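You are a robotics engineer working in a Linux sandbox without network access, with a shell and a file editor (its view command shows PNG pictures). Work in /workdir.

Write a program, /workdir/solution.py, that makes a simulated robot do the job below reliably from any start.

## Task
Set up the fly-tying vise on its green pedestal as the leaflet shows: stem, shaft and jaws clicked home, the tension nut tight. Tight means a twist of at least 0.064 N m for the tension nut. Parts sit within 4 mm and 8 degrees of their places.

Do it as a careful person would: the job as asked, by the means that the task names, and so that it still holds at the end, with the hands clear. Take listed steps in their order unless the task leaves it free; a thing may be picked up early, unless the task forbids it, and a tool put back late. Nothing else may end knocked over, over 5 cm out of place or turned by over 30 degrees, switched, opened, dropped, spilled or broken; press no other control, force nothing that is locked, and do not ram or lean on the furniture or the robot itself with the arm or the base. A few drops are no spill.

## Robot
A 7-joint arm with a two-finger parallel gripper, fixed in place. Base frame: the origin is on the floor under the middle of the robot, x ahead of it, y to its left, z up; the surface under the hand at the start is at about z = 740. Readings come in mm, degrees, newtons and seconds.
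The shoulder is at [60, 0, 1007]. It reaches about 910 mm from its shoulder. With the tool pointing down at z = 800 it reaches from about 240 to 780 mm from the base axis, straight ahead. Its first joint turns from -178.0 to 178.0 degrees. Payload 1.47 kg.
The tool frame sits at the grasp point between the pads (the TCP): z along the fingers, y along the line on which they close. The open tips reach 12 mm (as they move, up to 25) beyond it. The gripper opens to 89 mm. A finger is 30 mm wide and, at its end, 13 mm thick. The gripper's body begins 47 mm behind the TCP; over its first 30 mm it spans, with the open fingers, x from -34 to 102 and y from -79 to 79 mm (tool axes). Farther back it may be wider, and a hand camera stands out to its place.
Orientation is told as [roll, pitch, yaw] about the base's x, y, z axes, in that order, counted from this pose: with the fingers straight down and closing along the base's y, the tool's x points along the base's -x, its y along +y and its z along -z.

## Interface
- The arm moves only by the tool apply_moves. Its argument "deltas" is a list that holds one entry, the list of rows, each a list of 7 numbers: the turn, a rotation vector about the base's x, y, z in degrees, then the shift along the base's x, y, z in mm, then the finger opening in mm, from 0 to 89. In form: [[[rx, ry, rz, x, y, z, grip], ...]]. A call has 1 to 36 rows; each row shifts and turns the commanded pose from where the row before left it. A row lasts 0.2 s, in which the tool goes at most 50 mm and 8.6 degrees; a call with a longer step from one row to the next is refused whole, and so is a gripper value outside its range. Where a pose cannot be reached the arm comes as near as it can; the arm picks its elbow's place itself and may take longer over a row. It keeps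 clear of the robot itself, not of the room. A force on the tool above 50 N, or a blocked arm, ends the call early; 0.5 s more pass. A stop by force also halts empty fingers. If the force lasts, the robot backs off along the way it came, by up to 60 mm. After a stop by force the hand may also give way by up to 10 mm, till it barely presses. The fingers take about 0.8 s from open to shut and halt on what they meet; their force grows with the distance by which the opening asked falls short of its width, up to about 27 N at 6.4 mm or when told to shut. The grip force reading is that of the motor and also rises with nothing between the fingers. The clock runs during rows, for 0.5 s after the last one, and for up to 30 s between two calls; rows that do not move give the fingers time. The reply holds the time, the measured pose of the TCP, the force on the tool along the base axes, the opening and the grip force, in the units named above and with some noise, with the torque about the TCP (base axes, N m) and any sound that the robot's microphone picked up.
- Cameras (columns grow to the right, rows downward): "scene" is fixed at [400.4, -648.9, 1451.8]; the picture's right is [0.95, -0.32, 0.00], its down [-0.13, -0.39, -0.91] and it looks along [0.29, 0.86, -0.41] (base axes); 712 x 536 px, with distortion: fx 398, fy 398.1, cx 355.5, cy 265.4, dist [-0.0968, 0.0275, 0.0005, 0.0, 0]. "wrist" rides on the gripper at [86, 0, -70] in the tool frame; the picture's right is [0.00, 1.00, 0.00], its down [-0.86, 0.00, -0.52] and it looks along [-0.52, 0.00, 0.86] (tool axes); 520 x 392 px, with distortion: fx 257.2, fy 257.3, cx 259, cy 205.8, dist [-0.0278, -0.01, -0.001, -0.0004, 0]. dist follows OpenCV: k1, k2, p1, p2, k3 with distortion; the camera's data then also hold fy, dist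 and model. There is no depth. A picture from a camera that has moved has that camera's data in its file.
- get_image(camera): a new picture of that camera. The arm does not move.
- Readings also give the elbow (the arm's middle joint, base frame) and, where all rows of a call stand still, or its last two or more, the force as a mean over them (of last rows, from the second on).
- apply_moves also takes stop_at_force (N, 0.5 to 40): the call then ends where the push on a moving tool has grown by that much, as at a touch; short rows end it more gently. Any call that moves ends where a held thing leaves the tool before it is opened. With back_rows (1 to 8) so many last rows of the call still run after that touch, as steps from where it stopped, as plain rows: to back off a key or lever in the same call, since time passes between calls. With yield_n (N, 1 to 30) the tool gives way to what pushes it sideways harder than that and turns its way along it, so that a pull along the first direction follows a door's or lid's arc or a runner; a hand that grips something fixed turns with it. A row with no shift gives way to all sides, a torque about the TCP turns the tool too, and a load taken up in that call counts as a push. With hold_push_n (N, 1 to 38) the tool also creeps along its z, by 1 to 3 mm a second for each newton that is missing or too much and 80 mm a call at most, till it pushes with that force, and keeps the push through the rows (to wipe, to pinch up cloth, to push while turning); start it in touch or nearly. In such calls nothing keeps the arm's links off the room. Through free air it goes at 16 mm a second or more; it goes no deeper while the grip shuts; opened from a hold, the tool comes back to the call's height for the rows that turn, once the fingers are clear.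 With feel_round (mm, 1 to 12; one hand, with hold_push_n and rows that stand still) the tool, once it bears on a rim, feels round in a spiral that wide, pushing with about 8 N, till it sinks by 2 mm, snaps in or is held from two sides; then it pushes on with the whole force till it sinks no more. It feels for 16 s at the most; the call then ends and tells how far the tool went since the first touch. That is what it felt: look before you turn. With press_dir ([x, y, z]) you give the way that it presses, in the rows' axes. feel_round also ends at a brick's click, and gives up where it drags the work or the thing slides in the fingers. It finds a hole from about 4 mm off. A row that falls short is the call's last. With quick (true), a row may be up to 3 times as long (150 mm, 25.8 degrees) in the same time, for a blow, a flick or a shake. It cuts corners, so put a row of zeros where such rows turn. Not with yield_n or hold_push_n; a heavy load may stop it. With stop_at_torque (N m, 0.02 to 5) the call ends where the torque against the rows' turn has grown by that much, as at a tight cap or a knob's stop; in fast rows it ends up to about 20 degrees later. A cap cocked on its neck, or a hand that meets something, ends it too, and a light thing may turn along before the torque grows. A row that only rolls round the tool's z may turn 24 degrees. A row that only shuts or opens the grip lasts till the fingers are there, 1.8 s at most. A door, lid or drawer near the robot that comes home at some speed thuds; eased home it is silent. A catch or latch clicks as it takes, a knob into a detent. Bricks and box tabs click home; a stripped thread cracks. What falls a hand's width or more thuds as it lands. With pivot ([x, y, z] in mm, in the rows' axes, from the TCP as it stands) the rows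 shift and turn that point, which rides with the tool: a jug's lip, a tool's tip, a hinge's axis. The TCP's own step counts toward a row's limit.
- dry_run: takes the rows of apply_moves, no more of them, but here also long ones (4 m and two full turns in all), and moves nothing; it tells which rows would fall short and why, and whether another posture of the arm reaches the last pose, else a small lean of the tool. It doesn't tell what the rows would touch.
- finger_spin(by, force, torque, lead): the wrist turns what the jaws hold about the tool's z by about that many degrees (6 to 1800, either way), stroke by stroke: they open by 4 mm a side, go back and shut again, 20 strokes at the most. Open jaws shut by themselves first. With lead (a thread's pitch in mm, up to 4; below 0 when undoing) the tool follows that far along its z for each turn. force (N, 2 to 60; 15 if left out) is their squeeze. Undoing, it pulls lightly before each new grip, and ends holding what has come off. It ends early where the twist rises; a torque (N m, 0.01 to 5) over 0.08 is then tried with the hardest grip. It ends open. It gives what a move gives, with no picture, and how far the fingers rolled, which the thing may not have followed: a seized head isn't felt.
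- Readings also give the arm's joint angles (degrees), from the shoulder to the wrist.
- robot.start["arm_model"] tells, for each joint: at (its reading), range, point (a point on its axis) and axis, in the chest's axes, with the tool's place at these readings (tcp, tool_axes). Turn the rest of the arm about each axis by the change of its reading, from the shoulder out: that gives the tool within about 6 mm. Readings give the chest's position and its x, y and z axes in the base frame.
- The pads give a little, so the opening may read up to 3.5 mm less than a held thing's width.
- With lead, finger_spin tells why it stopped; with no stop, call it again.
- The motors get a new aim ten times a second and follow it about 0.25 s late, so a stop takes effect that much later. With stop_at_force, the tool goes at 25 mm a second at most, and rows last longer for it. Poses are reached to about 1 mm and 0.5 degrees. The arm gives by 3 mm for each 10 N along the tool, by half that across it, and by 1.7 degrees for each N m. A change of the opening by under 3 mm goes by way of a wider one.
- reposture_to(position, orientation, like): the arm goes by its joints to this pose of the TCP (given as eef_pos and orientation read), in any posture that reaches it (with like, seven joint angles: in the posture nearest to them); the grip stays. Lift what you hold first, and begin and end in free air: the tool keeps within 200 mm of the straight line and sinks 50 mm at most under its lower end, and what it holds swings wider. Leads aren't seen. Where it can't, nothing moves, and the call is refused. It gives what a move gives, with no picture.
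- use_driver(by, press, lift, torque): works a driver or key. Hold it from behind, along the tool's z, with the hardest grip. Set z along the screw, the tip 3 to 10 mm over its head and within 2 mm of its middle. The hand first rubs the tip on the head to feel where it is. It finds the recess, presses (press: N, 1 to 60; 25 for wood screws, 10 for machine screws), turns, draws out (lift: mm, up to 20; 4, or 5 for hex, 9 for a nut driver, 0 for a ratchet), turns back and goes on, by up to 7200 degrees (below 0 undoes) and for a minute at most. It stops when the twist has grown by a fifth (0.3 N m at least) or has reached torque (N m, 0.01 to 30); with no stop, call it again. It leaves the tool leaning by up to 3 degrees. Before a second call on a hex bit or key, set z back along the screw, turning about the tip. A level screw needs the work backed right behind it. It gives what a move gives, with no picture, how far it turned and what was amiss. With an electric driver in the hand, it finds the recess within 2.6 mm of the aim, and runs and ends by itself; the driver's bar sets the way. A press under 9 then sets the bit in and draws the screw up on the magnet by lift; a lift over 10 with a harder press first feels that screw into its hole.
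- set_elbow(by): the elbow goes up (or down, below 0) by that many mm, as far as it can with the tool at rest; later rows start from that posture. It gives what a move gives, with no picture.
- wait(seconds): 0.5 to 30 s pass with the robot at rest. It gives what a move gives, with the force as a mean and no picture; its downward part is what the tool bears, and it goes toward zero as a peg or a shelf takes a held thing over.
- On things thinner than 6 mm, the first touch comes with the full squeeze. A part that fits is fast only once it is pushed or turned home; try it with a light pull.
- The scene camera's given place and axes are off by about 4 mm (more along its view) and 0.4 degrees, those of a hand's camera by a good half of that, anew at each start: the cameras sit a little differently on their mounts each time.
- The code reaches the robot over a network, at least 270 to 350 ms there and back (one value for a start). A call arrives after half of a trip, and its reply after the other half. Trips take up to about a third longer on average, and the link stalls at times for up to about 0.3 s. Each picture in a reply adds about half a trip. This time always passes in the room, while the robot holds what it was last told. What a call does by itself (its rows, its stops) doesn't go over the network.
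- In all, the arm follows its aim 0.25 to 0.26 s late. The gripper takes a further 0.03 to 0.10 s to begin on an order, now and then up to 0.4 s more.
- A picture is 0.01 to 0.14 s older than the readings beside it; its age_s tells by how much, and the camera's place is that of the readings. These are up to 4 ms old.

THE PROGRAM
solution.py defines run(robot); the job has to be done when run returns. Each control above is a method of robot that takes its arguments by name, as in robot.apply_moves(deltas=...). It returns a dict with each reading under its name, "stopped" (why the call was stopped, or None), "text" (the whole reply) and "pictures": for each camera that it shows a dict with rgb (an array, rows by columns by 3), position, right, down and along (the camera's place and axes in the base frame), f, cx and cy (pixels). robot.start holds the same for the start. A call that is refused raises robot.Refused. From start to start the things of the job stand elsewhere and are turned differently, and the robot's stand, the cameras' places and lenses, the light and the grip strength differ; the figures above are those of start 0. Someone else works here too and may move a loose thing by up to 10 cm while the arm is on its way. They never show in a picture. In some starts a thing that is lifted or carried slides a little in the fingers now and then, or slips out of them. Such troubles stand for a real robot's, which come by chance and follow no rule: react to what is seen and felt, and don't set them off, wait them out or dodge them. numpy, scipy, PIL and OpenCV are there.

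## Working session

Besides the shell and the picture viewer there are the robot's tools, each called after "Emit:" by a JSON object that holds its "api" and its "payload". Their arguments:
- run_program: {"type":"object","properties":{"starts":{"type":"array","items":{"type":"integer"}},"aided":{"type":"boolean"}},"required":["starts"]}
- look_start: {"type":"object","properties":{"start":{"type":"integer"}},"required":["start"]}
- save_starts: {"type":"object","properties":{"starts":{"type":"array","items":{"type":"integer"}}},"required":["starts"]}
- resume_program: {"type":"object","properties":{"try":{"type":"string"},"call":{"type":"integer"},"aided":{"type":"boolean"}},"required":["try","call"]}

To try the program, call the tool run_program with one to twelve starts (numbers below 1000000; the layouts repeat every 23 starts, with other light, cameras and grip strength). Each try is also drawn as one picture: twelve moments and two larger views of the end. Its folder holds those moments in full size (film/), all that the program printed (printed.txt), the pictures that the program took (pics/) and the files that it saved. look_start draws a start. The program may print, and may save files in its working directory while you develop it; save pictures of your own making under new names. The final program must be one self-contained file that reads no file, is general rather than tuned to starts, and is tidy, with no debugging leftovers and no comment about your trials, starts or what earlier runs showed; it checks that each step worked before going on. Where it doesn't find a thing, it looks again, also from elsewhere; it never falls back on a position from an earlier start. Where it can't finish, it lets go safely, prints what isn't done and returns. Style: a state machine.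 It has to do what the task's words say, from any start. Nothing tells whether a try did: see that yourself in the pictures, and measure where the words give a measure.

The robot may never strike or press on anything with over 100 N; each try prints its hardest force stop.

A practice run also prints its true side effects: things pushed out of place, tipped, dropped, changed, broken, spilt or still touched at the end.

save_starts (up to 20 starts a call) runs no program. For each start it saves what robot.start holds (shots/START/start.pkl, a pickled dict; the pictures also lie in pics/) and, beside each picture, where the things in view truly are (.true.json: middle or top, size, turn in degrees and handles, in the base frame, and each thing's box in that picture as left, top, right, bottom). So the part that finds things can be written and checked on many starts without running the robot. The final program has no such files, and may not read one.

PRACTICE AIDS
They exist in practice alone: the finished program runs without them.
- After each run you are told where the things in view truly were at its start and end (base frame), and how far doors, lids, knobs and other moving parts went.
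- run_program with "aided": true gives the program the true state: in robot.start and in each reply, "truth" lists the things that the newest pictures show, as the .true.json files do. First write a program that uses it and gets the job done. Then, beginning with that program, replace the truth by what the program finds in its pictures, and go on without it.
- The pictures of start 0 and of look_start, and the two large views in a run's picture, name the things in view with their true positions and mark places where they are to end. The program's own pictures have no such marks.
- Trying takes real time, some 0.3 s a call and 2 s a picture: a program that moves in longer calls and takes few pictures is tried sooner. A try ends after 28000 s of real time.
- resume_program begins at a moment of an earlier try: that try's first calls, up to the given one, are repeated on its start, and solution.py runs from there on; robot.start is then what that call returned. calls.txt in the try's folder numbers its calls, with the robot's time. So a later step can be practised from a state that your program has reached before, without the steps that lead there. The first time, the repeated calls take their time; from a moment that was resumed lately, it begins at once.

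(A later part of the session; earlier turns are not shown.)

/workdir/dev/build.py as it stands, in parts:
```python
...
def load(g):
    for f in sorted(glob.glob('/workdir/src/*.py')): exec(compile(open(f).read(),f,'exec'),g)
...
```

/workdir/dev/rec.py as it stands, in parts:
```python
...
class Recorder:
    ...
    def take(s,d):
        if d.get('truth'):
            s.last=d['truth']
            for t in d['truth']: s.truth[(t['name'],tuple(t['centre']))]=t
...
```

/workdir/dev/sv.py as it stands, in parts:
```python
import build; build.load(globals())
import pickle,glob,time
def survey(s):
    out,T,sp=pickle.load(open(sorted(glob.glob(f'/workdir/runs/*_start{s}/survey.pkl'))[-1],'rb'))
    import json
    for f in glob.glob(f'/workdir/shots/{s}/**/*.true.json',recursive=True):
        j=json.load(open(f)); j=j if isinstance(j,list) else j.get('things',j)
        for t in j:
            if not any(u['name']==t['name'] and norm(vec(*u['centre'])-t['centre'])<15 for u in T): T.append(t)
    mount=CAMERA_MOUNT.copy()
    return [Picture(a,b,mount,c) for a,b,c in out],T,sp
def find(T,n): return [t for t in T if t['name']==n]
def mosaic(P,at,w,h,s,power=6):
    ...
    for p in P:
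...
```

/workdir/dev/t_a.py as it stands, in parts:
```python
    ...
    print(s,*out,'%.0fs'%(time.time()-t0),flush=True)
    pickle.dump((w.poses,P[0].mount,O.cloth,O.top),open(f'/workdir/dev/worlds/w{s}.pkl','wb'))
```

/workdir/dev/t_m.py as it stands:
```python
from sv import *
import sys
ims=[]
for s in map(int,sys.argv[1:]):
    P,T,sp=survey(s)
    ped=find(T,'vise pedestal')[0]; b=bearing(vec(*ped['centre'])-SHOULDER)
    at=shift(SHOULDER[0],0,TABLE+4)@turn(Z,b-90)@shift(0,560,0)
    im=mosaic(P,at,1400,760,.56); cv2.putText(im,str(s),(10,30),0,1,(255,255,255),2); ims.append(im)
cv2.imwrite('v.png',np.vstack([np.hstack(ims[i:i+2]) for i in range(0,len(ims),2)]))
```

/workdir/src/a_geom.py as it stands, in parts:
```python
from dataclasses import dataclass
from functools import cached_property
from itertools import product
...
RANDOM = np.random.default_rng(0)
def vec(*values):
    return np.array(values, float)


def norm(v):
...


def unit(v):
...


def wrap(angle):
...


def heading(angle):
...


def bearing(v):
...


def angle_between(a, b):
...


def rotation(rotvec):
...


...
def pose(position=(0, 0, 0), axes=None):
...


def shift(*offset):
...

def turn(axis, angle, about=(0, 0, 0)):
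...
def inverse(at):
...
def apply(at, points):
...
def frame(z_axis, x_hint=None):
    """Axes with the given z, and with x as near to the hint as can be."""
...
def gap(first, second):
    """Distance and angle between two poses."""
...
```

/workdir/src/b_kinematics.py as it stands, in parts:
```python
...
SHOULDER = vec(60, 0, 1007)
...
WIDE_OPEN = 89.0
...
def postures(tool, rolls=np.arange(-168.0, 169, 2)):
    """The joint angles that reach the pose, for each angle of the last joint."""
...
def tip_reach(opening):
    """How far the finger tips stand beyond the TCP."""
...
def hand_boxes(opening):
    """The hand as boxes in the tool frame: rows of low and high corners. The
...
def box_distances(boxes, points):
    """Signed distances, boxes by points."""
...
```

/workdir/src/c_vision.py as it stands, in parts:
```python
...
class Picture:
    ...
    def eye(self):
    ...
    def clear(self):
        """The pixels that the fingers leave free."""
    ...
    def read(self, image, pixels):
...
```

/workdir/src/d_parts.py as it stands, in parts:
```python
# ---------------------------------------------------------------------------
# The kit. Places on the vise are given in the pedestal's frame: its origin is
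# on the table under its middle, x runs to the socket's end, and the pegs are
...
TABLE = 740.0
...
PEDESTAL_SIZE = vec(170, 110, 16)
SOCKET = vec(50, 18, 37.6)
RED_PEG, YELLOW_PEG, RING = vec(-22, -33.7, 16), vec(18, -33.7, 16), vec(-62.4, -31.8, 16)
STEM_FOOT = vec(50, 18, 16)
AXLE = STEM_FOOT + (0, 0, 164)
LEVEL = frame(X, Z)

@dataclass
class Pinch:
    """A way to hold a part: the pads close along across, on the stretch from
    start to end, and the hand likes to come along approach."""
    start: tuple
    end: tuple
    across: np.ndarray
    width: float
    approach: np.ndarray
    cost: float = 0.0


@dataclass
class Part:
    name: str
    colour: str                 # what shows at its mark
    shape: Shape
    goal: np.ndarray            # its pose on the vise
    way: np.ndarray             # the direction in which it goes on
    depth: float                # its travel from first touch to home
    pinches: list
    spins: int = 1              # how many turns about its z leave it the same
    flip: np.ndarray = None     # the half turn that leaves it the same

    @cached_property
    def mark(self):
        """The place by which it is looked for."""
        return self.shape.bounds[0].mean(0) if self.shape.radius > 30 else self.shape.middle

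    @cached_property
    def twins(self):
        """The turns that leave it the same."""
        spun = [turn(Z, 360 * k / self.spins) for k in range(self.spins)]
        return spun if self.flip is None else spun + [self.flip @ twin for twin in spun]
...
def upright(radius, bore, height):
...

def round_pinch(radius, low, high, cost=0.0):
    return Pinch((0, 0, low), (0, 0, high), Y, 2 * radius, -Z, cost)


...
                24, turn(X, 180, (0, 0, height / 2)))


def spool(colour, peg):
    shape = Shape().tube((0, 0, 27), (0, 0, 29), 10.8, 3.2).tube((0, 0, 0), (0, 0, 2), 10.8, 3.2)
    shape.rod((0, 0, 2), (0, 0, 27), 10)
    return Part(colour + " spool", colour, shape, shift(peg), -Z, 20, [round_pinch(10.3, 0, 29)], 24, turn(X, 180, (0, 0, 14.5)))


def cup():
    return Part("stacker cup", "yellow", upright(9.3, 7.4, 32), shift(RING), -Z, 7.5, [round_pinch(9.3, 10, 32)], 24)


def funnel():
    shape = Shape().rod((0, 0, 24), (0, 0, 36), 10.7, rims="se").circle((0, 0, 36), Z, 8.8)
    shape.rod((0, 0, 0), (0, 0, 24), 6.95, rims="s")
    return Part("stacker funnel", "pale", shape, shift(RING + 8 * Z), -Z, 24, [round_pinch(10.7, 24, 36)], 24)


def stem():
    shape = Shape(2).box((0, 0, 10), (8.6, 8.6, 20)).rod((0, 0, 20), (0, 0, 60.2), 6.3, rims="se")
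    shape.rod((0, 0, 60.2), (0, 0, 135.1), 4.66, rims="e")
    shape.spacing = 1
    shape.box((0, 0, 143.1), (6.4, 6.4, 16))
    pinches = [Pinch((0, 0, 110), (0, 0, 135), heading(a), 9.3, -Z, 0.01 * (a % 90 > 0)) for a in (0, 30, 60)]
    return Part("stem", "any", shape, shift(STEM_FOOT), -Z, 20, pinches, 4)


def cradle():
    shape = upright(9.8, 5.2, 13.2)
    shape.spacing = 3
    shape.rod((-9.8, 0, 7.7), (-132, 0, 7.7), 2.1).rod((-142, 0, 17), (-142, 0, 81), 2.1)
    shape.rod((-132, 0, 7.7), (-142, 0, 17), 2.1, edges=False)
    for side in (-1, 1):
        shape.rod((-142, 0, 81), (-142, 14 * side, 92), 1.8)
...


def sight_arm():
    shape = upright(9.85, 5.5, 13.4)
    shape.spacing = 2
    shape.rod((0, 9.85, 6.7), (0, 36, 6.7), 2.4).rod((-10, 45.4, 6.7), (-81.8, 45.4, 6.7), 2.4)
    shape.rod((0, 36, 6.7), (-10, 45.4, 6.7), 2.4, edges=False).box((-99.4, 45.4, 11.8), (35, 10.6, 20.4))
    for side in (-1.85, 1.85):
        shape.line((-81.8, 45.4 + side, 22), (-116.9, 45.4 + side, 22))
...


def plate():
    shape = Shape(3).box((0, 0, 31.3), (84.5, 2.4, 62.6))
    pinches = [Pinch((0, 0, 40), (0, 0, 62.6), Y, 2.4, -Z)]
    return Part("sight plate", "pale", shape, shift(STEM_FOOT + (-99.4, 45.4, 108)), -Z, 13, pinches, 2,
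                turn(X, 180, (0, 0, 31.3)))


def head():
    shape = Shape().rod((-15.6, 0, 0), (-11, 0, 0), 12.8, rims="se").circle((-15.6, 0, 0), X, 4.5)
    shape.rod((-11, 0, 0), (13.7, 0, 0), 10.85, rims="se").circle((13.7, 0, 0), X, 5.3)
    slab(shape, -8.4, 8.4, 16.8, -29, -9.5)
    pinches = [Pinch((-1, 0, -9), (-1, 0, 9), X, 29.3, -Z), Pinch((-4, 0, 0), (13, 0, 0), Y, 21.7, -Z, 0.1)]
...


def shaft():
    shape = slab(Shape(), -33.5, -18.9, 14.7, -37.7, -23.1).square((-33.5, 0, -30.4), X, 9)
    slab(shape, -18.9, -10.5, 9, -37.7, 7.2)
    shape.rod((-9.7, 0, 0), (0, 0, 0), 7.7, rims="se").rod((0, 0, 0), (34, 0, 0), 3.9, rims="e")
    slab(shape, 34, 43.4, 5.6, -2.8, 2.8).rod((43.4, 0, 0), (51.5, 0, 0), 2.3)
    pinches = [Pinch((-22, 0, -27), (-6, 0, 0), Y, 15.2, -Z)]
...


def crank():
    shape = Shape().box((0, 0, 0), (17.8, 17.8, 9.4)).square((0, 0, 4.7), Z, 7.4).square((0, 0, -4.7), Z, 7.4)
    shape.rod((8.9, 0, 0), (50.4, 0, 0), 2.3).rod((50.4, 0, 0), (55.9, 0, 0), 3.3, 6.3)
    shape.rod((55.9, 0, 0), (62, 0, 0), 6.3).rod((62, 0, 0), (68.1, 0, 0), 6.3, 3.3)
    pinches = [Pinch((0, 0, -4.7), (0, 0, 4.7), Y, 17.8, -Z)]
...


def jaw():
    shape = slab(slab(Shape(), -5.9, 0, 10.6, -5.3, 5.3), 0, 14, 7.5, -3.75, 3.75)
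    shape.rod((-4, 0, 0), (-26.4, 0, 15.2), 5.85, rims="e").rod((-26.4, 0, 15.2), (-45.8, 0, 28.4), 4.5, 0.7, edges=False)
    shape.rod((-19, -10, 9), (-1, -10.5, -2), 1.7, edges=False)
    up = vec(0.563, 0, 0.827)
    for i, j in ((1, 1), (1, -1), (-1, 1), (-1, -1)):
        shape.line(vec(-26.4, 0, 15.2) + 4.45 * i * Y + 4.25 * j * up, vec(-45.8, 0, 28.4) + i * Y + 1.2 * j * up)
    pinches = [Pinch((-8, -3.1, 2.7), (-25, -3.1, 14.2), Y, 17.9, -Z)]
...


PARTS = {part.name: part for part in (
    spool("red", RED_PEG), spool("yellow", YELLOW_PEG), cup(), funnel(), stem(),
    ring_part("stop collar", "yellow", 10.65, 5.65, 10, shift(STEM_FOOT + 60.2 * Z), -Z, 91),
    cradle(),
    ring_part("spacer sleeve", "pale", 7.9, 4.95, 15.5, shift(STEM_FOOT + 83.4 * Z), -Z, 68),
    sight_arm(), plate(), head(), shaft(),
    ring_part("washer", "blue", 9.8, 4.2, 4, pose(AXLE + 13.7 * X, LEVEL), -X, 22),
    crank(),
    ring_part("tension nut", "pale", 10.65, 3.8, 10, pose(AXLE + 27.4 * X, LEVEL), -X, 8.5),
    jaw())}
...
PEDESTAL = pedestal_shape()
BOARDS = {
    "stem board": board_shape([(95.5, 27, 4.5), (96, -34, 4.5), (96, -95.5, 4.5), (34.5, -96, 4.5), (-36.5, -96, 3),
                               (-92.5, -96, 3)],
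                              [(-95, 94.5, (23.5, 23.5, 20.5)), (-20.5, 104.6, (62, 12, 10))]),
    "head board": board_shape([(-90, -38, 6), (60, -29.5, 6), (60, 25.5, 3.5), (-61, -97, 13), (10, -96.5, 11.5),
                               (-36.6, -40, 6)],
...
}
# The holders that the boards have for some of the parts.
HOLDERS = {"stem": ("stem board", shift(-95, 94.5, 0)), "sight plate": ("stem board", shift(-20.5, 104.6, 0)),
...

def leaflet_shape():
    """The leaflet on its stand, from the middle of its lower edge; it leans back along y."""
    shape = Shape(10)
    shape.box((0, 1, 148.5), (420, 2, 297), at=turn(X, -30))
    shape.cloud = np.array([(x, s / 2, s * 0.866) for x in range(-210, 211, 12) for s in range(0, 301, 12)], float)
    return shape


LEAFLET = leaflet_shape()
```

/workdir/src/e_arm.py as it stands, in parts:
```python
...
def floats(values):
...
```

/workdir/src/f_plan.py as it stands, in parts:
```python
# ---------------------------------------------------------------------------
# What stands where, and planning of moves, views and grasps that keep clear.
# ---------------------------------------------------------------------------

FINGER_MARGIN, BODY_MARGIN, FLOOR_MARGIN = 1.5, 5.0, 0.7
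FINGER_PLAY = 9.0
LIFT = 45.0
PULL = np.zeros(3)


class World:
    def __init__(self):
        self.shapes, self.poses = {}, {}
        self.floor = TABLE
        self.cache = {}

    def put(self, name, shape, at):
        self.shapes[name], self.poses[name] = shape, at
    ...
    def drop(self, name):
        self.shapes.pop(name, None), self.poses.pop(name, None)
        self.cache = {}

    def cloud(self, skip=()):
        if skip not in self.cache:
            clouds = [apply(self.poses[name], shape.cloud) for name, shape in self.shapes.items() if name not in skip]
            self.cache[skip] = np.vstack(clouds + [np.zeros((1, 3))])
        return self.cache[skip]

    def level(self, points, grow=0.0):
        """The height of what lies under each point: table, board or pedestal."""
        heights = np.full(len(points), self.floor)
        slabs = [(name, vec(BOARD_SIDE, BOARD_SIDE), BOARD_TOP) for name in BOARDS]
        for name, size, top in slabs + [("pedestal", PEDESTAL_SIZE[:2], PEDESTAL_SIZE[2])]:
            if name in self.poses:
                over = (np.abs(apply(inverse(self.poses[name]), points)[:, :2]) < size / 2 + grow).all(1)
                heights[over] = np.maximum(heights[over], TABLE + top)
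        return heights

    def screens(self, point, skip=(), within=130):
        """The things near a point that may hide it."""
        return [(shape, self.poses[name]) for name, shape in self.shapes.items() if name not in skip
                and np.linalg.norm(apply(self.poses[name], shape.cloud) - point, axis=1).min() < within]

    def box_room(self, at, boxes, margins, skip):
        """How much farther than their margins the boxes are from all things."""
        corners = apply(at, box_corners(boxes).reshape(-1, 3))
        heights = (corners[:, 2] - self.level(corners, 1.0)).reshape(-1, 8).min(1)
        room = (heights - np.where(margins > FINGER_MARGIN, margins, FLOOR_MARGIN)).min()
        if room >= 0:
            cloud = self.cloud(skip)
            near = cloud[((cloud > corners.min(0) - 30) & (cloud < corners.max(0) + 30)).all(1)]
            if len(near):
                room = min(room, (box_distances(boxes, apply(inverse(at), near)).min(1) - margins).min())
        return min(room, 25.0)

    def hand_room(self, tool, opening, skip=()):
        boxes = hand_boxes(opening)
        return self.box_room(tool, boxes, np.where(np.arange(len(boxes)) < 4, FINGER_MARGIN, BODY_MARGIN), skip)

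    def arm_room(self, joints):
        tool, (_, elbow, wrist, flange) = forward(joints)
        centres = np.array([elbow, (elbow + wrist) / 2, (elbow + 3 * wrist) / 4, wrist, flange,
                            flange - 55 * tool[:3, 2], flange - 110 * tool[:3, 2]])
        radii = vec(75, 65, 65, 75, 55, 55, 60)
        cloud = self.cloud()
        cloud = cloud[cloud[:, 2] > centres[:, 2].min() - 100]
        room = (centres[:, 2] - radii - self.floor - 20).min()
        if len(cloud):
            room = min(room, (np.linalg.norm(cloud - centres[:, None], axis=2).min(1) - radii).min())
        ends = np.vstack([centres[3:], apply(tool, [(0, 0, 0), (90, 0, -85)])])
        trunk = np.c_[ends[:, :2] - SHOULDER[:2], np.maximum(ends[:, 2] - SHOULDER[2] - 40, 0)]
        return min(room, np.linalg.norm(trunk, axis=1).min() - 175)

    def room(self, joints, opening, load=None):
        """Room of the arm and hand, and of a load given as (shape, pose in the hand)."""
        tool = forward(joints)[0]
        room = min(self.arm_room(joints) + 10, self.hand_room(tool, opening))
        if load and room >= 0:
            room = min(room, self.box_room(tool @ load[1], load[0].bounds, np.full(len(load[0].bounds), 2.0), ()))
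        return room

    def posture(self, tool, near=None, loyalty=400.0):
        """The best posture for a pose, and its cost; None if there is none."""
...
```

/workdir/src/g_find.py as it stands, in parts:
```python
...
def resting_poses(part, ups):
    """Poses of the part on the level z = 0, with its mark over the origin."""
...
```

```bash
cd /workdir && python - <<'E'
f=open('src/f_plan.py').read()
f=f[:f.index('@dataclass\nclass Grasp')].rstrip('\n')+'\n'
f=f.replace("PULL = np.zeros(3)\n","")
f=f.replace('''# What stands where, and planning of moves, views and grasps that keep clear.''','''# What stands where, and moves and views that keep clear of it.''')
f=f.replace('''        self.floor = TABLE
        self.cache = {}

''','''        self.mounted = []               # the parts that are on the pedestal
        self.floor = TABLE              # the hand stays above this
        self.border = np.zeros((0, 3))  # points round the known part of the table
        self.cache = {}

    def copy(self):
        other = copy.copy(self)
        other.shapes, other.poses, other.mounted = dict(self.shapes), dict(self.poses), list(self.mounted)
        return other

''')
f=f.replace('''        self.shapes.pop(name, None), self.poses.pop(name, None)
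        self.cache = {}
''','''        self.shapes.pop(name, None), self.poses.pop(name, None)
        self.mounted = [other for other in self.mounted if other != name]
        self.cache = {}

    def mount(self, name, at):
        self.drop(name)
        self.put(name, PARTS[name].shape, at)
        self.mounted.append(name)

    def move_pedestal(self, at):
        motion = at @ inverse(self.poses["pedestal"])
        for name in ["pedestal"] + self.mounted:
            self.put(name, self.shapes[name], motion @ self.poses[name])

    def goal(self, part):
        """The part's place and its way there, going by the thing that it sits on."""
        vise = self.poses[part.base]
        if part.base != "pedestal":
            vise = vise @ inverse(PARTS[part.base].goal)
        return vise @ part.goal, vise[:3, :3] @ part.way

    def in_holder(self, name):
        if name not in HOLDERS or name not in self.poses:
            return False
        board, seat, _ = HOLDERS[name]
        middle = PARTS[name].shape.middle
        return norm(apply(self.poses[name], middle) - apply(self.poses[board] @ seat, middle)) < 8
''')
f=f.replace('''    def hand_room(self, tool, opening, skip=()):
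        boxes = hand_boxes(opening)
        return self.box_room(tool, boxes, np.where(np.arange(len(boxes)) < 4, FINGER_MARGIN, BODY_MARGIN), skip)
''','''    def hand_room(self, tool, opening, finger_margin=FINGER_MARGIN):
        boxes = hand_boxes(opening)
        return self.box_room(tool, boxes, np.where(np.arange(len(boxes)) < 4, finger_margin, BODY_MARGIN))
''')
f=f.replace("def box_room(self, at, boxes, margins, skip):","def box_room(self, at, boxes, margins):").replace("cloud = self.cloud(skip)\n            near","cloud = self.cloud()\n            near")
f=f.replace('''            room = min(room, self.box_room(tool @ load[1], load[0].bounds, np.full(len(load[0].bounds), 2.0), ()))
        return room
''','''            room = min(room, self.load_room(load[0], tool @ load[1]))
        return room

    def load_room(self, shape, at):
        return self.box_room(at, shape.bounds, np.full(len(shape.bounds), 2.0))
''')
f=f.replace("np.where(margins > FINGER_MARGIN, margins, FLOOR_MARGIN)","np.where(margins > FINGER_MARGIN, margins, np.minimum(margins, FLOOR_MARGIN))")
open('src/f_plan.py','w').write(f)

a=open('src/a_geom.py').read()
a=a.replace("from dataclasses import dataclass\n","import copy\nimport heapq\nfrom dataclasses import dataclass\n").replace("import cached_property","import cache, cached_property")
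open('src/a_geom.py','w').write(a)

d=open('src/d_parts.py').read()
d=d.replace('''    approach: np.ndarray
    cost: float = 0.0


@dataclass
class Part:''','''    approach: np.ndarray
    cost: float = 0.0
    least: float = 5.0          # how much of the stretch the pads must cover


@dataclass(eq=False)
class Part:''')
d=d.replace('''    flip: np.ndarray = None     # the half turn that leaves it the same
''','''    flip: np.ndarray = None     # the half turn that leaves it the same
    base: str = "pedestal"      # what it sits on
    spare: float = None         # if set, it goes on with the hand on its axis and the tips so far from its face
''')
d=d.replace('''def round_pinch(radius, low, high, cost=0.0):
    return Pinch((0, 0, low), (0, 0, high), Y, 2 * radius, -Z, cost)


def ring_part(name, colour, radius, bore, height, goal, way, depth):
    return Part(name, colour, upright(radius, bore, height), goal, way, depth, [round_pinch(radius, 0, height)],
                24, turn(X, 180, (0, 0, height / 2)))
''','''def round_pinch(radius, low, high):
    return Pinch((0, 0, low), (0, 0, high), Y, 2 * radius, -Z, 0, min(0.4 * (high - low) - 1, 7))


def hub_pinches(radius, height, across):
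    return [Pinch((0, 0, 0), (0, 0, height), heading(across + angle), 2 * radius, -Z, abs(angle) / 60)
            for angle in (0, 22, -22, 45, -45)]


def ring_part(name, colour, radius, bore, height, goal, way, depth, base, spare=None):
    return Part(name, colour, upright(radius, bore, height), goal, way, depth, [round_pinch(radius, 0, height)],
                12, turn(X, 180, (0, 0, height / 2)), base, spare)
''')
d=d.replace("0, 29)], 24,","0, 29)], 12,").replace("10, 32)], 24)","10, 32)], 12)").replace("24, 36)], 24)","24, 36)], 12)")
d=d.replace('''-Z, 0.01 * (a % 90 > 0)) for a in (0, 30, 60)]''','''-Z, a / 3000, 12) for a in (0, 30, 60)]''')
d=d.replace('''    return Part("bobbin cradle", "black", shape, shift(STEM_FOOT + 70.2 * Z), -Z, 81, [round_pinch(9.8, 0, 13.2)])''',
'''    pinches = hub_pinches(9.8, 13.2, 90) + [Pinch((-142, 0, 60), (-142, 0, 85), X, 4.2, -Z, 2, 12),
                                            Pinch((-60, 0, 7.7), (-35, 0, 7.7), Y, 4.2, -Z, 2, 12),
                                            Pinch((-55, 0, 7.7), (-30, 0, 7.7), Z, 4.2, Y, 1, 12)]
    return Part("bobbin cradle", "black", shape, shift(STEM_FOOT + 70.2 * Z), -Z, 81, pinches, base="stem")''')
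d=d.replace('''    return Part("sight arm", "red", shape, shift(STEM_FOOT + 98.9 * Z), -Z, 52, [Pinch((0, 0, 0), (0, 0, 13.4), X, 19.7, -Z)])''',
'''    pinches = hub_pinches(9.85, 13.4, 0) + [Pinch((-108, 45.4, 13), (-84, 45.4, 13), Y, 10.6, -Z, 1.5, 12),
                                            Pinch((-108, 45.4, 12), (-84, 45.4, 12), Z, 20.4, Y, 2, 12)]
    return Part("sight arm", "red", shape, shift(STEM_FOOT + 98.9 * Z), -Z, 52, pinches, base="stem")''')
d=d.replace("Y, 2.4, -Z)]","Y, 2.4, -Z, 0, 12)]").replace('''                turn(X, 180, (0, 0, 31.3)))''','''                turn(X, 180, (0, 0, 31.3)), "sight arm")''')
d=d.replace('''    pinches = [Pinch((-1, 0, -9), (-1, 0, 9), X, 29.3, -Z), Pinch((-4, 0, 0), (13, 0, 0), Y, 21.7, -Z, 0.1)]
    return Part("head", "any", shape, shift(AXLE), -Z, 16, pinches)''','''    pinches = [Pinch((-1, 0, -9), (-1, 0, 9), X, 29.3, -Z, 0.2, 12), Pinch((-4, 0, 0), (13, 0, 0), Y, 21.7, -Z, 0, 12)]
    return Part("head", "any", shape, shift(AXLE), -Z, 16, pinches, base="stem")''')
d=d.replace('''Y, 15.2, -Z)]
    return Part("shaft", "any", shape, shift(AXLE - 15.6 * X), X, 51.5, pinches)''','''Y, 15.2, -Z, 0, 15),
               Pinch((-33, 0, -30.4), (-20, 0, -30.4), Z, 14.6, Y, 0.5, 10)]
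    return Part("shaft", "any", shape, shift(AXLE - 15.6 * X), X, 51.5, pinches, base="head")''')
d=d.replace('''Y, 17.8, -Z)]
    return Part("crank", "black", shape, pose(AXLE + 22.6 * X, LEVEL), -X, 18, pinches, 1, turn(X, 180))''','''Y, 17.8, -Z, 0, 3.5),
               Pinch((53, 0, 0), (65, 0, 0), Y, 12.6, -Z, 2.5, 8)]
    return Part("crank", "black", shape, pose(AXLE + 22.6 * X, LEVEL), -X, 18, pinches, 1, turn(X, 180), "shaft")''')
d=d.replace('''    pinches = [Pinch((-8, -3.1, 2.7), (-25, -3.1, 14.2), Y, 17.9, -Z)]
    return Part("jaws", "black", shape, shift(AXLE + (-49.1, 0, -30.4)), X, 14, pinches)''','''    pinches = [Pinch((-8, -3.1, 1), (-27, -3.1, 13), Y, 17.9, -Z, 0, 21),
               Pinch((-10, 0, 4.1), (-26, 0, 15), up, 11.7, Y, 0.5, 12)]
    return Part("jaws", "black", shape, shift(AXLE + (-49.1, 0, -30.4)), X, 14, pinches, base="shaft")''')
d=d.replace("60.2 * Z), -Z, 91)",'60.2 * Z), -Z, 91, "stem")').replace("83.4 * Z), -Z, 68)",'83.4 * Z), -Z, 68, "stem")').replace("LEVEL), -X, 22)",'LEVEL), -X, 22, "shaft", 1.2)').replace("LEVEL), -X, 8.5)",'LEVEL), -X, 8.5, "shaft", 3)')
i=d.index('# The holders'); j=d.index('def leaflet_shape')
d=d[:i]+'''# The boards' holders: where a part sits in one, and how far it is drawn out before it can be lifted.
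HOLDERS = {"stem": ("stem board", shift(-95, 94.5, 0), 0), "sight plate": ("stem board", shift(-20.5, 104.6, 0), 0),
           "head": ("head board", shift(-87, 84.5, 29), 0), "shaft": ("head board", shift(33, 84.8, 37.6), 0),
           "tension nut": ("head board", shift(-36.6, -40, 8.5), 0), "jaws": ("head board", shift(-34.3, 14.5, 8.3), 19)}


'''+d[j:]
open('src/d_parts.py','w').write(d)
E
cat > src/h_grasp.py <<'E'
# ---------------------------------------------------------------------------
# Planning how a part gets from where it lies to where it is wanted.
# ---------------------------------------------------------------------------

PAD_CHAMFER = 2.0
FIRM = 2.2      # a grasp that costs more only serves to lay a part down again


@dataclass(eq=False)
class Grasp:
    tool: np.ndarray        # the tool's pose in the part's frame
    width: float
    cost: float
    fitting: bool           # whether the part may be put on with it


@cache
def grasps(part):
    """All ways to hold the part, the best first."""
    found = []
    leans = (0, 5, 10, 17, 25, 33, 45, 60, 75, 90, 120, 150)
    for pinch, lean in product(part.pinches, {sign * lean for lean in leans for sign in (1, -1)} | {180}):
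        line = np.linspace(pinch.start, pinch.end, 41)
        length, tip = norm(line[-1] - line[0]), tip_reach(pinch.width)
        boxes = np.concatenate([hand_boxes(pinch.width + 2.4)[:4], hand_boxes(pinch.width)[4:]])
        margins = np.where(np.arange(len(boxes)) < 4, 0, 4)[:, None]
        approach = rotation(pinch.across * lean) @ pinch.approach
        axes = frame(approach, np.cross(pinch.across, approach))
        local = line @ axes
        for aside, beyond in product((0, 5, -5, 9, -9, 12, -12), (12, 6, 2, -0.3, -1.2, -3, -6, -10)):
            origin = vec(local[20, 0] - aside, local[20, 1], local[:, 2].max() + beyond - tip)
            behind_tip = origin[2] + tip - local[:, 2]
            held = length * np.mean((np.abs(local[:, 0] - origin[0]) < 14.5) & (behind_tip > PAD_CHAMFER)
                                    & (behind_tip < 38))
            tool = pose(axes @ origin, axes)
            if held < pinch.least or (box_distances(boxes, apply(inverse(tool), part.shape.cloud)) < margins).any():
                continue
            cost = (pinch.cost + abs(lean) / 60 + abs(aside) / 30 + abs(beyond + 1.2) / 40
                    + 1.5 * max(0, 1 - held / min(length - 3.2, 16)))
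            fitting = cost < FIRM if part.spare is None else (lean % 180, aside, -beyond) == (0, 0, part.spare)
            found += [Grasp(tool @ turn(Z, half), pinch.width, cost, fitting) for half in (0, 180)[:1 + part.spins % 2]]
    return sorted(found, key=lambda grasp: grasp.cost)


@dataclass
class Transfer:
    grasp: Grasp
    at: np.ndarray          # the part's pose now, and
    goal: np.ndarray        # its pose then, both as the grasp takes it
    way: np.ndarray
    pull: np.ndarray        # the move that frees it of its holder
    above: np.ndarray       # the posture from which the hand comes down
    before: np.ndarray      # the posture from which the part goes on
    short: float            # how far short of its goal the hand has to let go
    cost: float


def reachable(world, tool, others):
    """The cost of a pose, and the posture at the first of the others, if the
    arm can go straight between it and each of them."""
    there, found = world.posture(tool), []
    for other in others if there else ():
        found.append(world.posture(other, there[0], 20.0))
        if not found[-1] or np.abs(found[-1][0] - there[0]).max() > 42:
            return None
    return there and (there[1], found[0][0])


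def pick_posture(world, tool, width, pull):
    """The cost of grasping with this pose, and the posture that starts it."""
    if tool[2, 2] > 0.02 or abs(tool[2, 1]) > 0.6:
        return None
    opening, room = min(width + FINGER_PLAY, WIDE_OPEN), 2.0
    for stop in [tool @ shift(0, 0, -back) for back in (0, 12, 28, LIFT)]:
        if (room := min(room, world.hand_room(stop, opening))) < 0:
            return None
    found = reachable(world, tool, [tool @ shift(0, 0, -LIFT), shift(pull + LIFT * Z) @ tool])
    return found and (found[0] + (2 - room) / 4, found[1])


def place_posture(world, tool, width, way, depth, shorts):
    """The cost of putting a part on along way, the posture that starts it, and
    how far short of home the part must be let go."""
    if tool[2, 2] > 0.3:
        return None
    opening = min(width + FINGER_PLAY, WIDE_OPEN)
    for short in shorts:
        end = shift(-short * way) @ tool
        if world.hand_room(end, opening) >= 0 and world.hand_room(end, width, 0.2) >= 0:
            stops = [shift(-back * way) @ tool for back in np.linspace(depth + 30, short, 5)[:-1]]
            stops += [end @ shift(0, 0, -back) for back in (25, LIFT)]
            found = all(world.hand_room(stop, opening) >= 0 for stop in stops) and reachable(
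                world, end, [stops[0], stops[-1]])
            return (found[0] + short / 40, found[1], short) if found else None
    return None


def plan_transfer(world, part, goals, way, depth, shorts, choice, enough=0.0):
    """The best of the grasps that suits both where the part lies and one of
    the goals; the search ends once a plan costs less than enough."""
    at, best, without = world.poses[part.name], None, world.copy()
    without.drop(part.name)
    pull = -HOLDERS[part.name][2] * at[:3, 0] if world.in_holder(part.name) else np.zeros(3)
    if without.load_room(part.shape, shift(pull + LIFT * Z) @ at) < 0:
        return None
    for grasp in choice:
        if best and best.cost < max(grasp.cost + 0.3, enough):
            break
        picks = [(*found, at @ twin) for twin in part.twins
                 if (found := pick_posture(world, at @ twin @ grasp.tool, grasp.width, pull))
                 and all(without.hand_room(shift(pull + up * Z) @ at @ twin @ grasp.tool, grasp.width, 0.2) >= 0
                         for up in (0, 15, 30, LIFT))]
        places = [(*found, goal) for goal in (goals if picks else ())
                  if (found := place_posture(without, goal @ grasp.tool, grasp.width, way, depth, shorts))]
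        for pick, place in product(picks, places):
            cost = grasp.cost + (pick[0] + place[0]) / 2 + abs(pick[1][6] - place[1][6]) / 1500
            if not best or cost < best.cost:
                best = Transfer(grasp, pick[2], place[3], way, pull, pick[1], place[1], place[2], cost)
    return best


def plan_fitting(world, part, enough=0.0):
    """A transfer of the part to its place on the vise."""
    goal, way = world.goal(part)
    shorts = range(0, 32, 4) if part.depth > 60 else (0,)
    return plan_transfer(world, part, [goal @ twin for twin in part.twins], way, part.depth, shorts,
                         [grasp for grasp in grasps(part) if grasp.fitting], enough)


def free_poses(world, part, up, avoid, count=8):
    """Roomy places within easy reach for the part to rest in, away from the
    pedestal at any of the poses to avoid."""
    rest = resting_poses(part, [up])[0]
    others = KDTree(np.vstack([world.cloud((part.name,)), world.border])[:, :2])
    vise = KDTree(np.vstack([apply(at, PEDESTAL.cloud) for at in avoid])[:, :2])
    ahead, rated = bearing(avoid[0][:3, 3] - SHOULDER), []
    for reach, side, yaw in RANDOM.uniform((330, -55, 0), (620, 55, 360), (600, 3)):
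        spot = SHOULDER + reach * heading(ahead + side)
        spot[2] = world.level(spot[None])[0]
        at = shift(spot) @ turn(Z, yaw) @ rest
        points = apply(at, part.shape.cloud[::4])[:, :2]
        room = min(others.query(points)[0].min(), vise.query(points)[0].min() - 70, 45)
        if room > 12 and world.on_table(spot):
            rated.append((room - abs(reach - 480) / 15 - norm(spot - world.poses[part.name][:3, 3]) / 40, at))
    return [at for _, at in sorted(rated, key=lambda pair: -pair[0])[:count]]


def plan_parking(world, part, avoid):
    """A transfer that lays the part down where it is easier to take."""
    ups = [Z] if part.name not in HOLDERS else []
    others = part.ups[1:]
    for up in ups + [others[k] for k in RANDOM.permutation(len(others))]:
        rests = [at @ twin for at in free_poses(world, part, up, avoid, 3 if part.spins > 4 else 8)
                 for twin in part.twins]
        height = np.ptp(part.shape.cloud @ up)
        transfer = plan_transfer(world, part, rests, -Z, 0, (0, 1.5) if height > 14 else (0, 2, 4, 7), grasps(part), 2)
        if transfer:
            return transfer
    return None
E
cat > src/i_drag.py <<'E'
# ---------------------------------------------------------------------------
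# Planning how to slide the pedestal so that the hand can reach both ends of
# the shaft. It is too heavy to lift; pulled sideways at a handle, it swings
# about a point on the far side of its middle.
# ---------------------------------------------------------------------------


@dataclass(eq=False)
class Handle:
    spot: np.ndarray        # where the finger tips go
    across: np.ndarray
    width: float

    @property
    def outward(self):
        return unit(self.spot * (1, 1, 0))

    def swing(self, angle):
        return turn(Z, angle, -105 * self.outward)

    def tools(self):
        return [pose(self.spot + tip_reach(self.width) * Z, frame(-Z, side * np.cross(self.across, Z)))
                for side in (1, -1)]


AT_SOCKET = Handle(vec(*SOCKET[:2], 19), Y, 21.8)
AT_RING = Handle(vec(*RING[:2], 17.4), unit(np.cross(Z, RING)), 25.6)
DRAGS = ([(handle, handle.swing(angle)) for handle in (AT_SOCKET, AT_RING) for angle in (6, -6)]
         + [(AT_SOCKET, shift(step * AT_SOCKET.outward)) for step in (12, -12)])


@cache
def level_strain(reach, angle):
    """The strain of a level hand at the shaft's nut end, with the pedestal so
    far from the shoulder and turned so far from its line."""
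    pedestal = shift(SHOULDER[0] + reach, 0, TABLE) @ turn(Z, angle)
    found = [reachable(World(), tool, [tool @ shift(0, 0, -60)]) for side in (Z, -Z)
             for tool in [pedestal @ pose(AXLE + 50 * X, frame(-X, side))]]
    return min([each[0] for each in found if each] + [99])


def well_turned(at, tolerance):
    line = (at[:3, 3] - SHOULDER)[:2]
    angle = abs(wrap(bearing(at[:3, 0]) - bearing(line)))
    return all(level_strain(15 * round(norm(line) / 15), 3 * round((angle + off) / 3)) < 1.5
               for off in (-tolerance, tolerance))


def awkward_parts(world, at, names):
    """Those of the named parts that could not be put on with the pedestal there."""
    world = world.copy()
    world.move_pedestal(at)
    for part in PARTS.values():
        if part.name not in world.mounted:
            if part.name in names and part.name in world.poses and not plan_fitting(world, part, np.inf):
                yield part.name
            world.mount(part.name, at @ part.goal)


def plan_drags(world):
    """The least dragging that turns the pedestal well and leaves the holders
    in reach: the steps as (handle, pose after it), and the parts in the way."""
    start = world.poses["pedestal"]
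    loose = [name for name in PARTS if name in world.poses and name not in world.mounted and not world.in_holder(name)]
    held = [name for name in HOLDERS if world.in_holder(name)]
    fixed = world.copy()
    for name in loose:
        fixed.drop(name)
    clouds = [np.vstack([fixed.cloud(("pedestal", *world.mounted)), world.border])]
    clouds += [apply(world.poses[name], world.shapes[name].cloud) for name in loose]
    owners = np.repeat(np.arange(len(clouds)), [len(cloud) for cloud in clouds])
    points = np.vstack(clouds)
    keep = np.unique(np.c_[np.round(points / (6, 6, 30)), owners], axis=0, return_index=True)[1]
    keep = keep[np.linalg.norm(points[keep] - start[:3, 3], axis=1) < 420]
    points, owners = points[keep], owners[keep]

    def clearances(at, handle):
        local = apply(inverse(at), points)
        beside = np.linalg.norm(np.maximum(np.abs(local[:, :2]) - PEDESTAL_SIZE[:2] / 2, 0), axis=1)
        hand = np.linalg.norm(local[:, :2] - handle.spot[:2], axis=1) - 80
        return np.where(local[:, 2] > 70, hand, beside)

    queue, visited, refused = [(0.0, 0, start, [], frozenset(), 0.0)], set(), []
    while queue and len(visited) < 40000 and len(refused) < 25:
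        cost, _, at, steps, touched, room = heapq.heappop(queue)
        if well_turned(at, 12 if steps else 6) and not any(np.less(gap(at, other), (20, 9)).all() for other in refused):
            if not any(awkward_parts(fixed, at, held)):
                return steps, [loose[owner - 1] for owner in touched]
            refused.append(at)
        for handle, motion in DRAGS:
            there = at @ motion
            key = (*np.round(there[:2, 3] / 8), round(bearing(there[:3, 0]) / 3), handle)
            if key in visited:
                continue
            visited.add(key)
            distances, before = clearances(there, handle), clearances(at, handle)
            room = distances[owners == 0].min(initial=99)
            if room >= min(12, before[owners == 0].min(initial=99) + 0.5):
                now = touched | set(owners[(distances < 14) & (owners > 0)])
                more = 1 + 3 * (not steps or steps[-1][0] is not handle) + 10 * len(now - touched) + max(0, 22 - room) / 6
                heapq.heappush(queue, (cost + more, len(visited), there, steps + [(handle, there)], now, room))
    return None
E
python - <<'E'
f=open('/workdir/src/f_plan.py').read()
f=f.replace('''    def screens(self''','''    def on_table(self, point):
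        return cv2.pointPolygonTest(np.float32(self.border[:, :2]), floats(point[:2]), False) > 0

    def screens(self''')
open('/workdir/src/f_plan.py','w').write(f)
E
cd dev && cat > wl.py <<'E'
from sv import *
def loadworld(s):
    poses,mount,cloth,top=pickle.load(open(f'/workdir/dev/worlds/w{s}.pkl','rb')); w=World()
    T=survey(s)[1]
    for n,at in poses.items():
        sh=PARTS[n].shape if n in PARTS else {**BOARDS,'pedestal':PEDESTAL,'leaflet':LEAFLET}[n]
        w.put(n,sh,at)
    for n,(b,seat,_) in HOLDERS.items(): w.put(n,PARTS[n].shape,w.poses[b]@seat)
    from truth import TN
    for n,p in PARTS.items():
        if n in HOLDERS: continue
        at=w.poses[n].copy(); c=apply(at,p.shape.middle); t=min(find(T,TN[n]),key=lambda t:norm(c-t['centre']))
        if t['tilt']==0 and p.spins>4: at[:3,:3]=np.eye(3); at[:3,3]=vec(*t['centre'])-p.shape.middle
        cl=apply(at,p.shape.cloud); low=(cl[:,2]-w.level(cl,-1)).min()
        if low<3: at[2,3]-=low
        w.put(n,p.shape,at)
    c=max(cv2.findContours(np.uint8(top),cv2.RETR_EXTERNAL,cv2.CHAIN_APPROX_NONE)[0],key=len)[:,0]; w.border=CELLS[c[:,1],c[:,0]]
    return w
E
cat > t_sim.py <<'E'
from wl import *
import sys
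def desc(T):
    tool=T.at@T.grasp.tool; return 'g%.1f c%.1f l%.0f/%.0f%s'%(T.grasp.cost,T.cost,angle_between(tool[:3,2],-Z),angle_between((T.goal@T.grasp.tool)[:3,2],-Z),' s%d'%T.short if T.short else '')
def park(w,n,avoid,out):
    t=time.time();T=plan_parking(w,PARTS[n],avoid); out.append('PARK %s %s %.0fs'%(n,desc(T) if T else 'FAIL',time.time()-t))
    if T: w.put(n,PARTS[n].shape,T.goal)
for s in map(int,sys.argv[1:]):
    w=loadworld(s); out=[]; t0=time.time()
    for n,p in PARTS.items():
        if n=='stem':
            t=time.time(); D=plan_drags(w)
            if D is None: out.append('NO DRAG PLAN %.0fs'%(time.time()-t))
            else:
                steps,block=D; at=steps[-1][1] if steps else w.poses['pedestal']; line=at[:3,3]-SHOULDER
                out.append('DRAG %s ->r%.0f a%.0f %.0fs'%(''.join('S' if h is AT_SOCKET else 'R' for h,_ in steps),norm(line[:2]),wrap(bearing(at[:3,0])-bearing(line)),time.time()-t))
                for b in block: park(w,b,[w.poses['pedestal']]+[a for _,a in steps],out)
                w.move_pedestal(at)
            for b in list(awkward_parts(w,w.poses['pedestal'],[m for m in PARTS if m not in HOLDERS])): park(w,b,[w.poses['pedestal']],out)
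        t=time.time(); T=plan_fitting(w,p)
        if not T:
            park(w,n,[w.poses['pedestal']],out); T=plan_fitting(w,p)
        if not T or T.cost>1.5 or time.time()-t>5 or '-v' in sys.argv[0] or s==1: out.append('%s %s %.0fs'%(n,desc(T) if T else 'FAIL',time.time()-t))
        w.mount(n,w.goal(p)[0])
    print(s,'%.0fs'%(time.time()-t0),' | '.join(out),flush=True)
E
export OMP_NUM_THREADS=1 OPENBLAS_NUM_THREADS=1; time (timeout 500 python t_sim.py 1 0 > /tmp/a 2>&1 &  timeout 500 python t_sim.py 2 3 > /tmp/b 2>&1; wait); cat /tmp/a /tmp/b
```

```text
1 23s red spool g0.0 c0.0 l0/0 0s | yellow spool g0.0 c0.1 l0/0 0s | stacker cup g0.0 c0.0 l0/0 0s | stacker funnel g0.0 c0.0 l0/0 0s | DRAG SSSSS ->r581 a-150 4s | stem g0.4 c0.5 l17/17 0s | stop collar g0.0 c0.5 l0/0 s28 0s | bobbin cradle g0.0 c0.4 l3/0 s16 0s | spacer sleeve g0.7 c1.1 l0/0 s28 6s | sight arm g0.3 c0.5 l6/0 0s | sight plate g0.0 c0.0 l0/0 0s | head g0.2 c0.3 l5/5 0s | shaft g0.2 c0.3 l0/0 0s | washer g0.0 c0.5 l0/90 0s | crank g0.1 c0.8 l2/95 0s | tension nut g0.5 c0.8 l0/90 0s | jaws g0.1 c0.1 l0/0 0s
0 8s DRAG SSSSSSSS ->r468 a139 1s | spacer sleeve g2.0 c2.3 l16/90 2s
2 34s yellow spool g0.4 c0.7 l17/17 6s | DRAG RRRRRRSSSSSSS ->r399 a-80 4s | spacer sleeve g0.7 c1.0 l0/0 s28 6s
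3 17s DRAG S ->r557 a-148 1s | spacer sleeve g0.7 c1.1 l0/0 s28 7s
real	0m52.002s
user	1m22.254s
sys	0m0.168s
```

```bash
cd /workdir && python - <<'E'
f=open('src/f_plan.py').read()
f=f.replace('''    def hand_room(self, tool, opening, finger_margin=FINGER_MARGIN):
        boxes = hand_boxes(opening)
        return self.box_room(tool, boxes, np.where(np.arange(len(boxes)) < 4, finger_margin, BODY_MARGIN))
''','''    def hand_room(self, tool, opening, margins=OPEN_MARGINS):
        return self.box_room(tool, hand_boxes(opening), margins)
''')
f=f.replace('''FINGER_MARGIN, BODY_MARGIN, FLOOR_MARGIN = 1.5, 5.0, 0.7
''','''OPEN_MARGINS = vec(1.5, 1.5, 1.5, 1.5, 4, 4, 5, 5, 5, 5)    # for each of the hand's boxes
SHUT_MARGINS = vec(0.2, 0.2, 0.2, 0.2, 1, 1, 4, 4, 4, 4)
''')
f=f.replace("np.where(margins > FINGER_MARGIN, margins, np.minimum(margins, FLOOR_MARGIN))","np.where(margins > 1.5, margins, 0.2)")
open('src/f_plan.py','w').write(f)
h=open('src/h_grasp.py').read()
h=h.replace("width, 0.2) >= 0","width, SHUT_MARGINS) >= 0")
h=h.replace('''        boxes = np.concatenate([hand_boxes(pinch.width + 2.4)[:4], hand_boxes(pinch.width)[4:]])
        margins = np.where(np.arange(len(boxes)) < 4, 0, 4)[:, None]
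''','''        boxes, margins = hand_boxes(pinch.width + 2.8), SHUT_MARGINS[:, None]
''')
open('src/h_grasp.py','w').write(h)
E
cd dev; export OMP_NUM_THREADS=1 OPENBLAS_NUM_THREADS=1; time (timeout 560 python t_sim.py 1 $(seq 4 12) > /tmp/a 2>&1 &  timeout 560 python t_sim.py $(seq 13 22) > /tmp/b 2>&1; wait); cat /tmp/a /tmp/b
```

```text
1 11s red spool g0.0 c0.0 l0/0 1s | yellow spool g0.0 c0.1 l0/0 0s | stacker cup g0.0 c0.0 l0/0 0s | stacker funnel g0.0 c0.0 l0/0 0s | DRAG SSSSS ->r581 a-150 4s | stem g0.0 c0.0 l0/0 0s | stop collar g0.0 c0.5 l0/0 s28 0s | bobbin cradle g0.0 c0.4 l3/0 s16 0s | spacer sleeve g0.0 c0.3 l0/0 s4 0s | sight arm g0.3 c0.4 l6/0 0s | sight plate g0.0 c0.0 l0/0 0s | head g0.2 c0.3 l5/5 0s | shaft g0.2 c0.3 l0/0 0s | washer g0.0 c0.4 l0/90 0s | crank g0.0 c0.6 l4/90 0s | tension nut g0.5 c0.8 l0/90 0s | jaws g0.1 c0.1 l0/0 0s
4 5s DRAG SSSSSSSSSS ->r448 a84 2s | PARK washer g0.3 c1.1 l5/5 0s
5 7s DRAG SS ->r592 a110 0s | PARK washer g0.0 c0.2 l0/0 0s
6 8s DRAG  ->r549 a-101 0s | bobbin cradle g1.5 c2.0 l3/0 s16 1s | sight arm g1.7 c2.0 l11/10 2s
7 7s DRAG SSSSSSSS ->r421 a-129 1s | PARK washer g0.5 c1.1 l34/10 s2 1s
8 8s DRAG SSSSSSSSSS ->r444 a87 1s | spacer sleeve g2.0 c2.3 l12/90 1s
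9 40s PARK red spool FAIL 19s | red spool FAIL 33s | DRAG  ->r442 a95 1s | stop collar g1.1 c1.5 l33/33 s12 2s
10 7s DRAG  ->r379 a92 0s
11 9s DRAG RR ->r458 a-103 2s
12 4s DRAG SS ->r417 a81 0s | PARK washer g0.0 c0.4 l0/0 0s
13 68s NO DRAG PLAN 52s | bobbin cradle g1.1 c1.6 l14/17 s16 0s | spacer sleeve g1.7 c2.1 l35/60 s8 4s | PARK shaft g0.4 c0.9 l25/5 1s
14 90s NO DRAG PLAN 48s | PARK washer g0.8 c1.2 l25/25 s2 1s | PARK crank g0.1 c0.2 l20/5 0s | PARK shaft FAIL 8s | shaft FAIL 11s | PARK washer g0.0 c0.1 l0/0 0s | washer FAIL 1s | PARK crank g0.0 c0.0 l0/0 0s | crank FAIL 6s | PARK tension nut g0.7 c0.8 l25/65 s1 17s | tension nut FAIL 17s
15 6s DRAG  ->r525 a-89 1s | PARK washer g0.3 c0.7 l5/5 0s
16 10s DRAG  ->r446 a-80 1s | PARK washer FAIL 2s | PARK washer FAIL 2s | washer FAIL 2s
17 9s DRAG SS ->r568 a-146 1s
18 8s DRAG SSSS ->r609 a173 1s | bobbin cradle g1.7 c2.1 l35/33 s4 2s | tension nut g0.5 c1.6 l0/90 0s
19 7s DRAG  ->r408 a80 0s | PARK washer g0.3 c0.5 l5/5 0s
20 26s red spool g1.4 c1.8 l29/60 1s | yellow spool g0.4 c0.7 l17/17 7s | DRAG RRRRSSSSSSSSSS ->r394 a-77 3s | stop collar g0.2 c1.1 l0/0 s28 8s | bobbin cradle g0.1 c1.3 l2/5 s16 6s
21 7s DRAG SSS ->r500 a141 1s
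22 8s stacker funnel g1.4 c1.8 l34/45 0s | DRAG SSSSSSSSS ->r487 a-135 1s | PARK crank g0.0 c0.1 l1/0 0s
real	4m1.343s
user	5m47.691s
sys	0m0.358s
```

```bash
cd /workdir/dev && cat > t_d.py <<'E'
from wl import *
import sys,collections
np.set_printoptions(suppress=True,precision=1,linewidth=200)
def why(w,tool,width):
    if tool[2,2]>.02 or abs(tool[2,1])>.6: return 'dir'
    if not len(postures(tool)): return 'ik'
    for b in (0,12,28,45):
        t=tool@shift(0,0,-b)
        if w.hand_room(t,width+9)<0:
            for n in w.poses:
                v=w.copy(); v.drop(n)
                if v.hand_room(t,width+9)>=0: return 'hit '+n
            return 'floor/many'
    if not w.posture(tool): return 'arm'
    return 'ok' if pick_posture(w,tool,width,np.zeros(3)) else 'line'
for s,n in ((9,'red spool'),(13,'shaft'),(14,'shaft'),(16,'washer')):
    w=loadworld(s); p=PARTS[n]; C=collections.defaultdict(collections.Counter); at=w.poses[n]
    print(s,n,at[:3,3],'x rel bearing',wrap(bearing(at[:3,0])-bearing(at[:3,3]-SHOULDER)))
    for g in grasps(p):
        for t in p.twins:
            tool=at@t@g.tool; r=why(w,tool,g.width)
            if r not in('dir','ik'): C[round(angle_between(tool[:3,2],-Z))][r]+=1
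    for k in sorted(C): print('  ',k,dict(C[k]))
E
python t_d.py; python t_m.py 9 13
```

```text
9 red spool [202. 803. 740.] x rel bearing -79.97166935068496
   25 {'floor/many': 111, 'hit stem': 23}
   30 {'floor/many': 191, 'hit stem': 51}
   33 {'floor/many': 243, 'hit stem': 41}
   45 {'floor/many': 379, 'hit stem': 7}
   60 {'floor/many': 752}
   75 {'floor/many': 304}
   90 {'floor/many': 260}
13 shaft [823.2  64.5 785.6] x rel bearing -59.157243440351266
   17 {'hit head board': 24, 'line': 4}
   25 {'ok': 20, 'hit head board': 50, 'floor/many': 14}
   33 {'hit head': 13, 'ok': 13, 'floor/many': 23, 'hit head board': 23}
   45 {'floor/many': 23, 'ok': 14, 'hit head board': 14, 'hit head': 9}
   60 {'floor/many': 33, 'hit head': 9}
   75 {'floor/many': 54, 'hit head': 6}
   90 {'floor/many': 84}
14 shaft [841.2 107.2 785.6] x rel bearing -65.08249614458981
16 washer [902.8 -32.  740.2] x rel bearing 3.887136563438446
   29 {'floor/many': 14}
   32 {'floor/many': 36}
   44 {'floor/many': 156}
   59 {'floor/many': 252}
   74 {'floor/many': 126}
   89 {'floor/many': 168}
```

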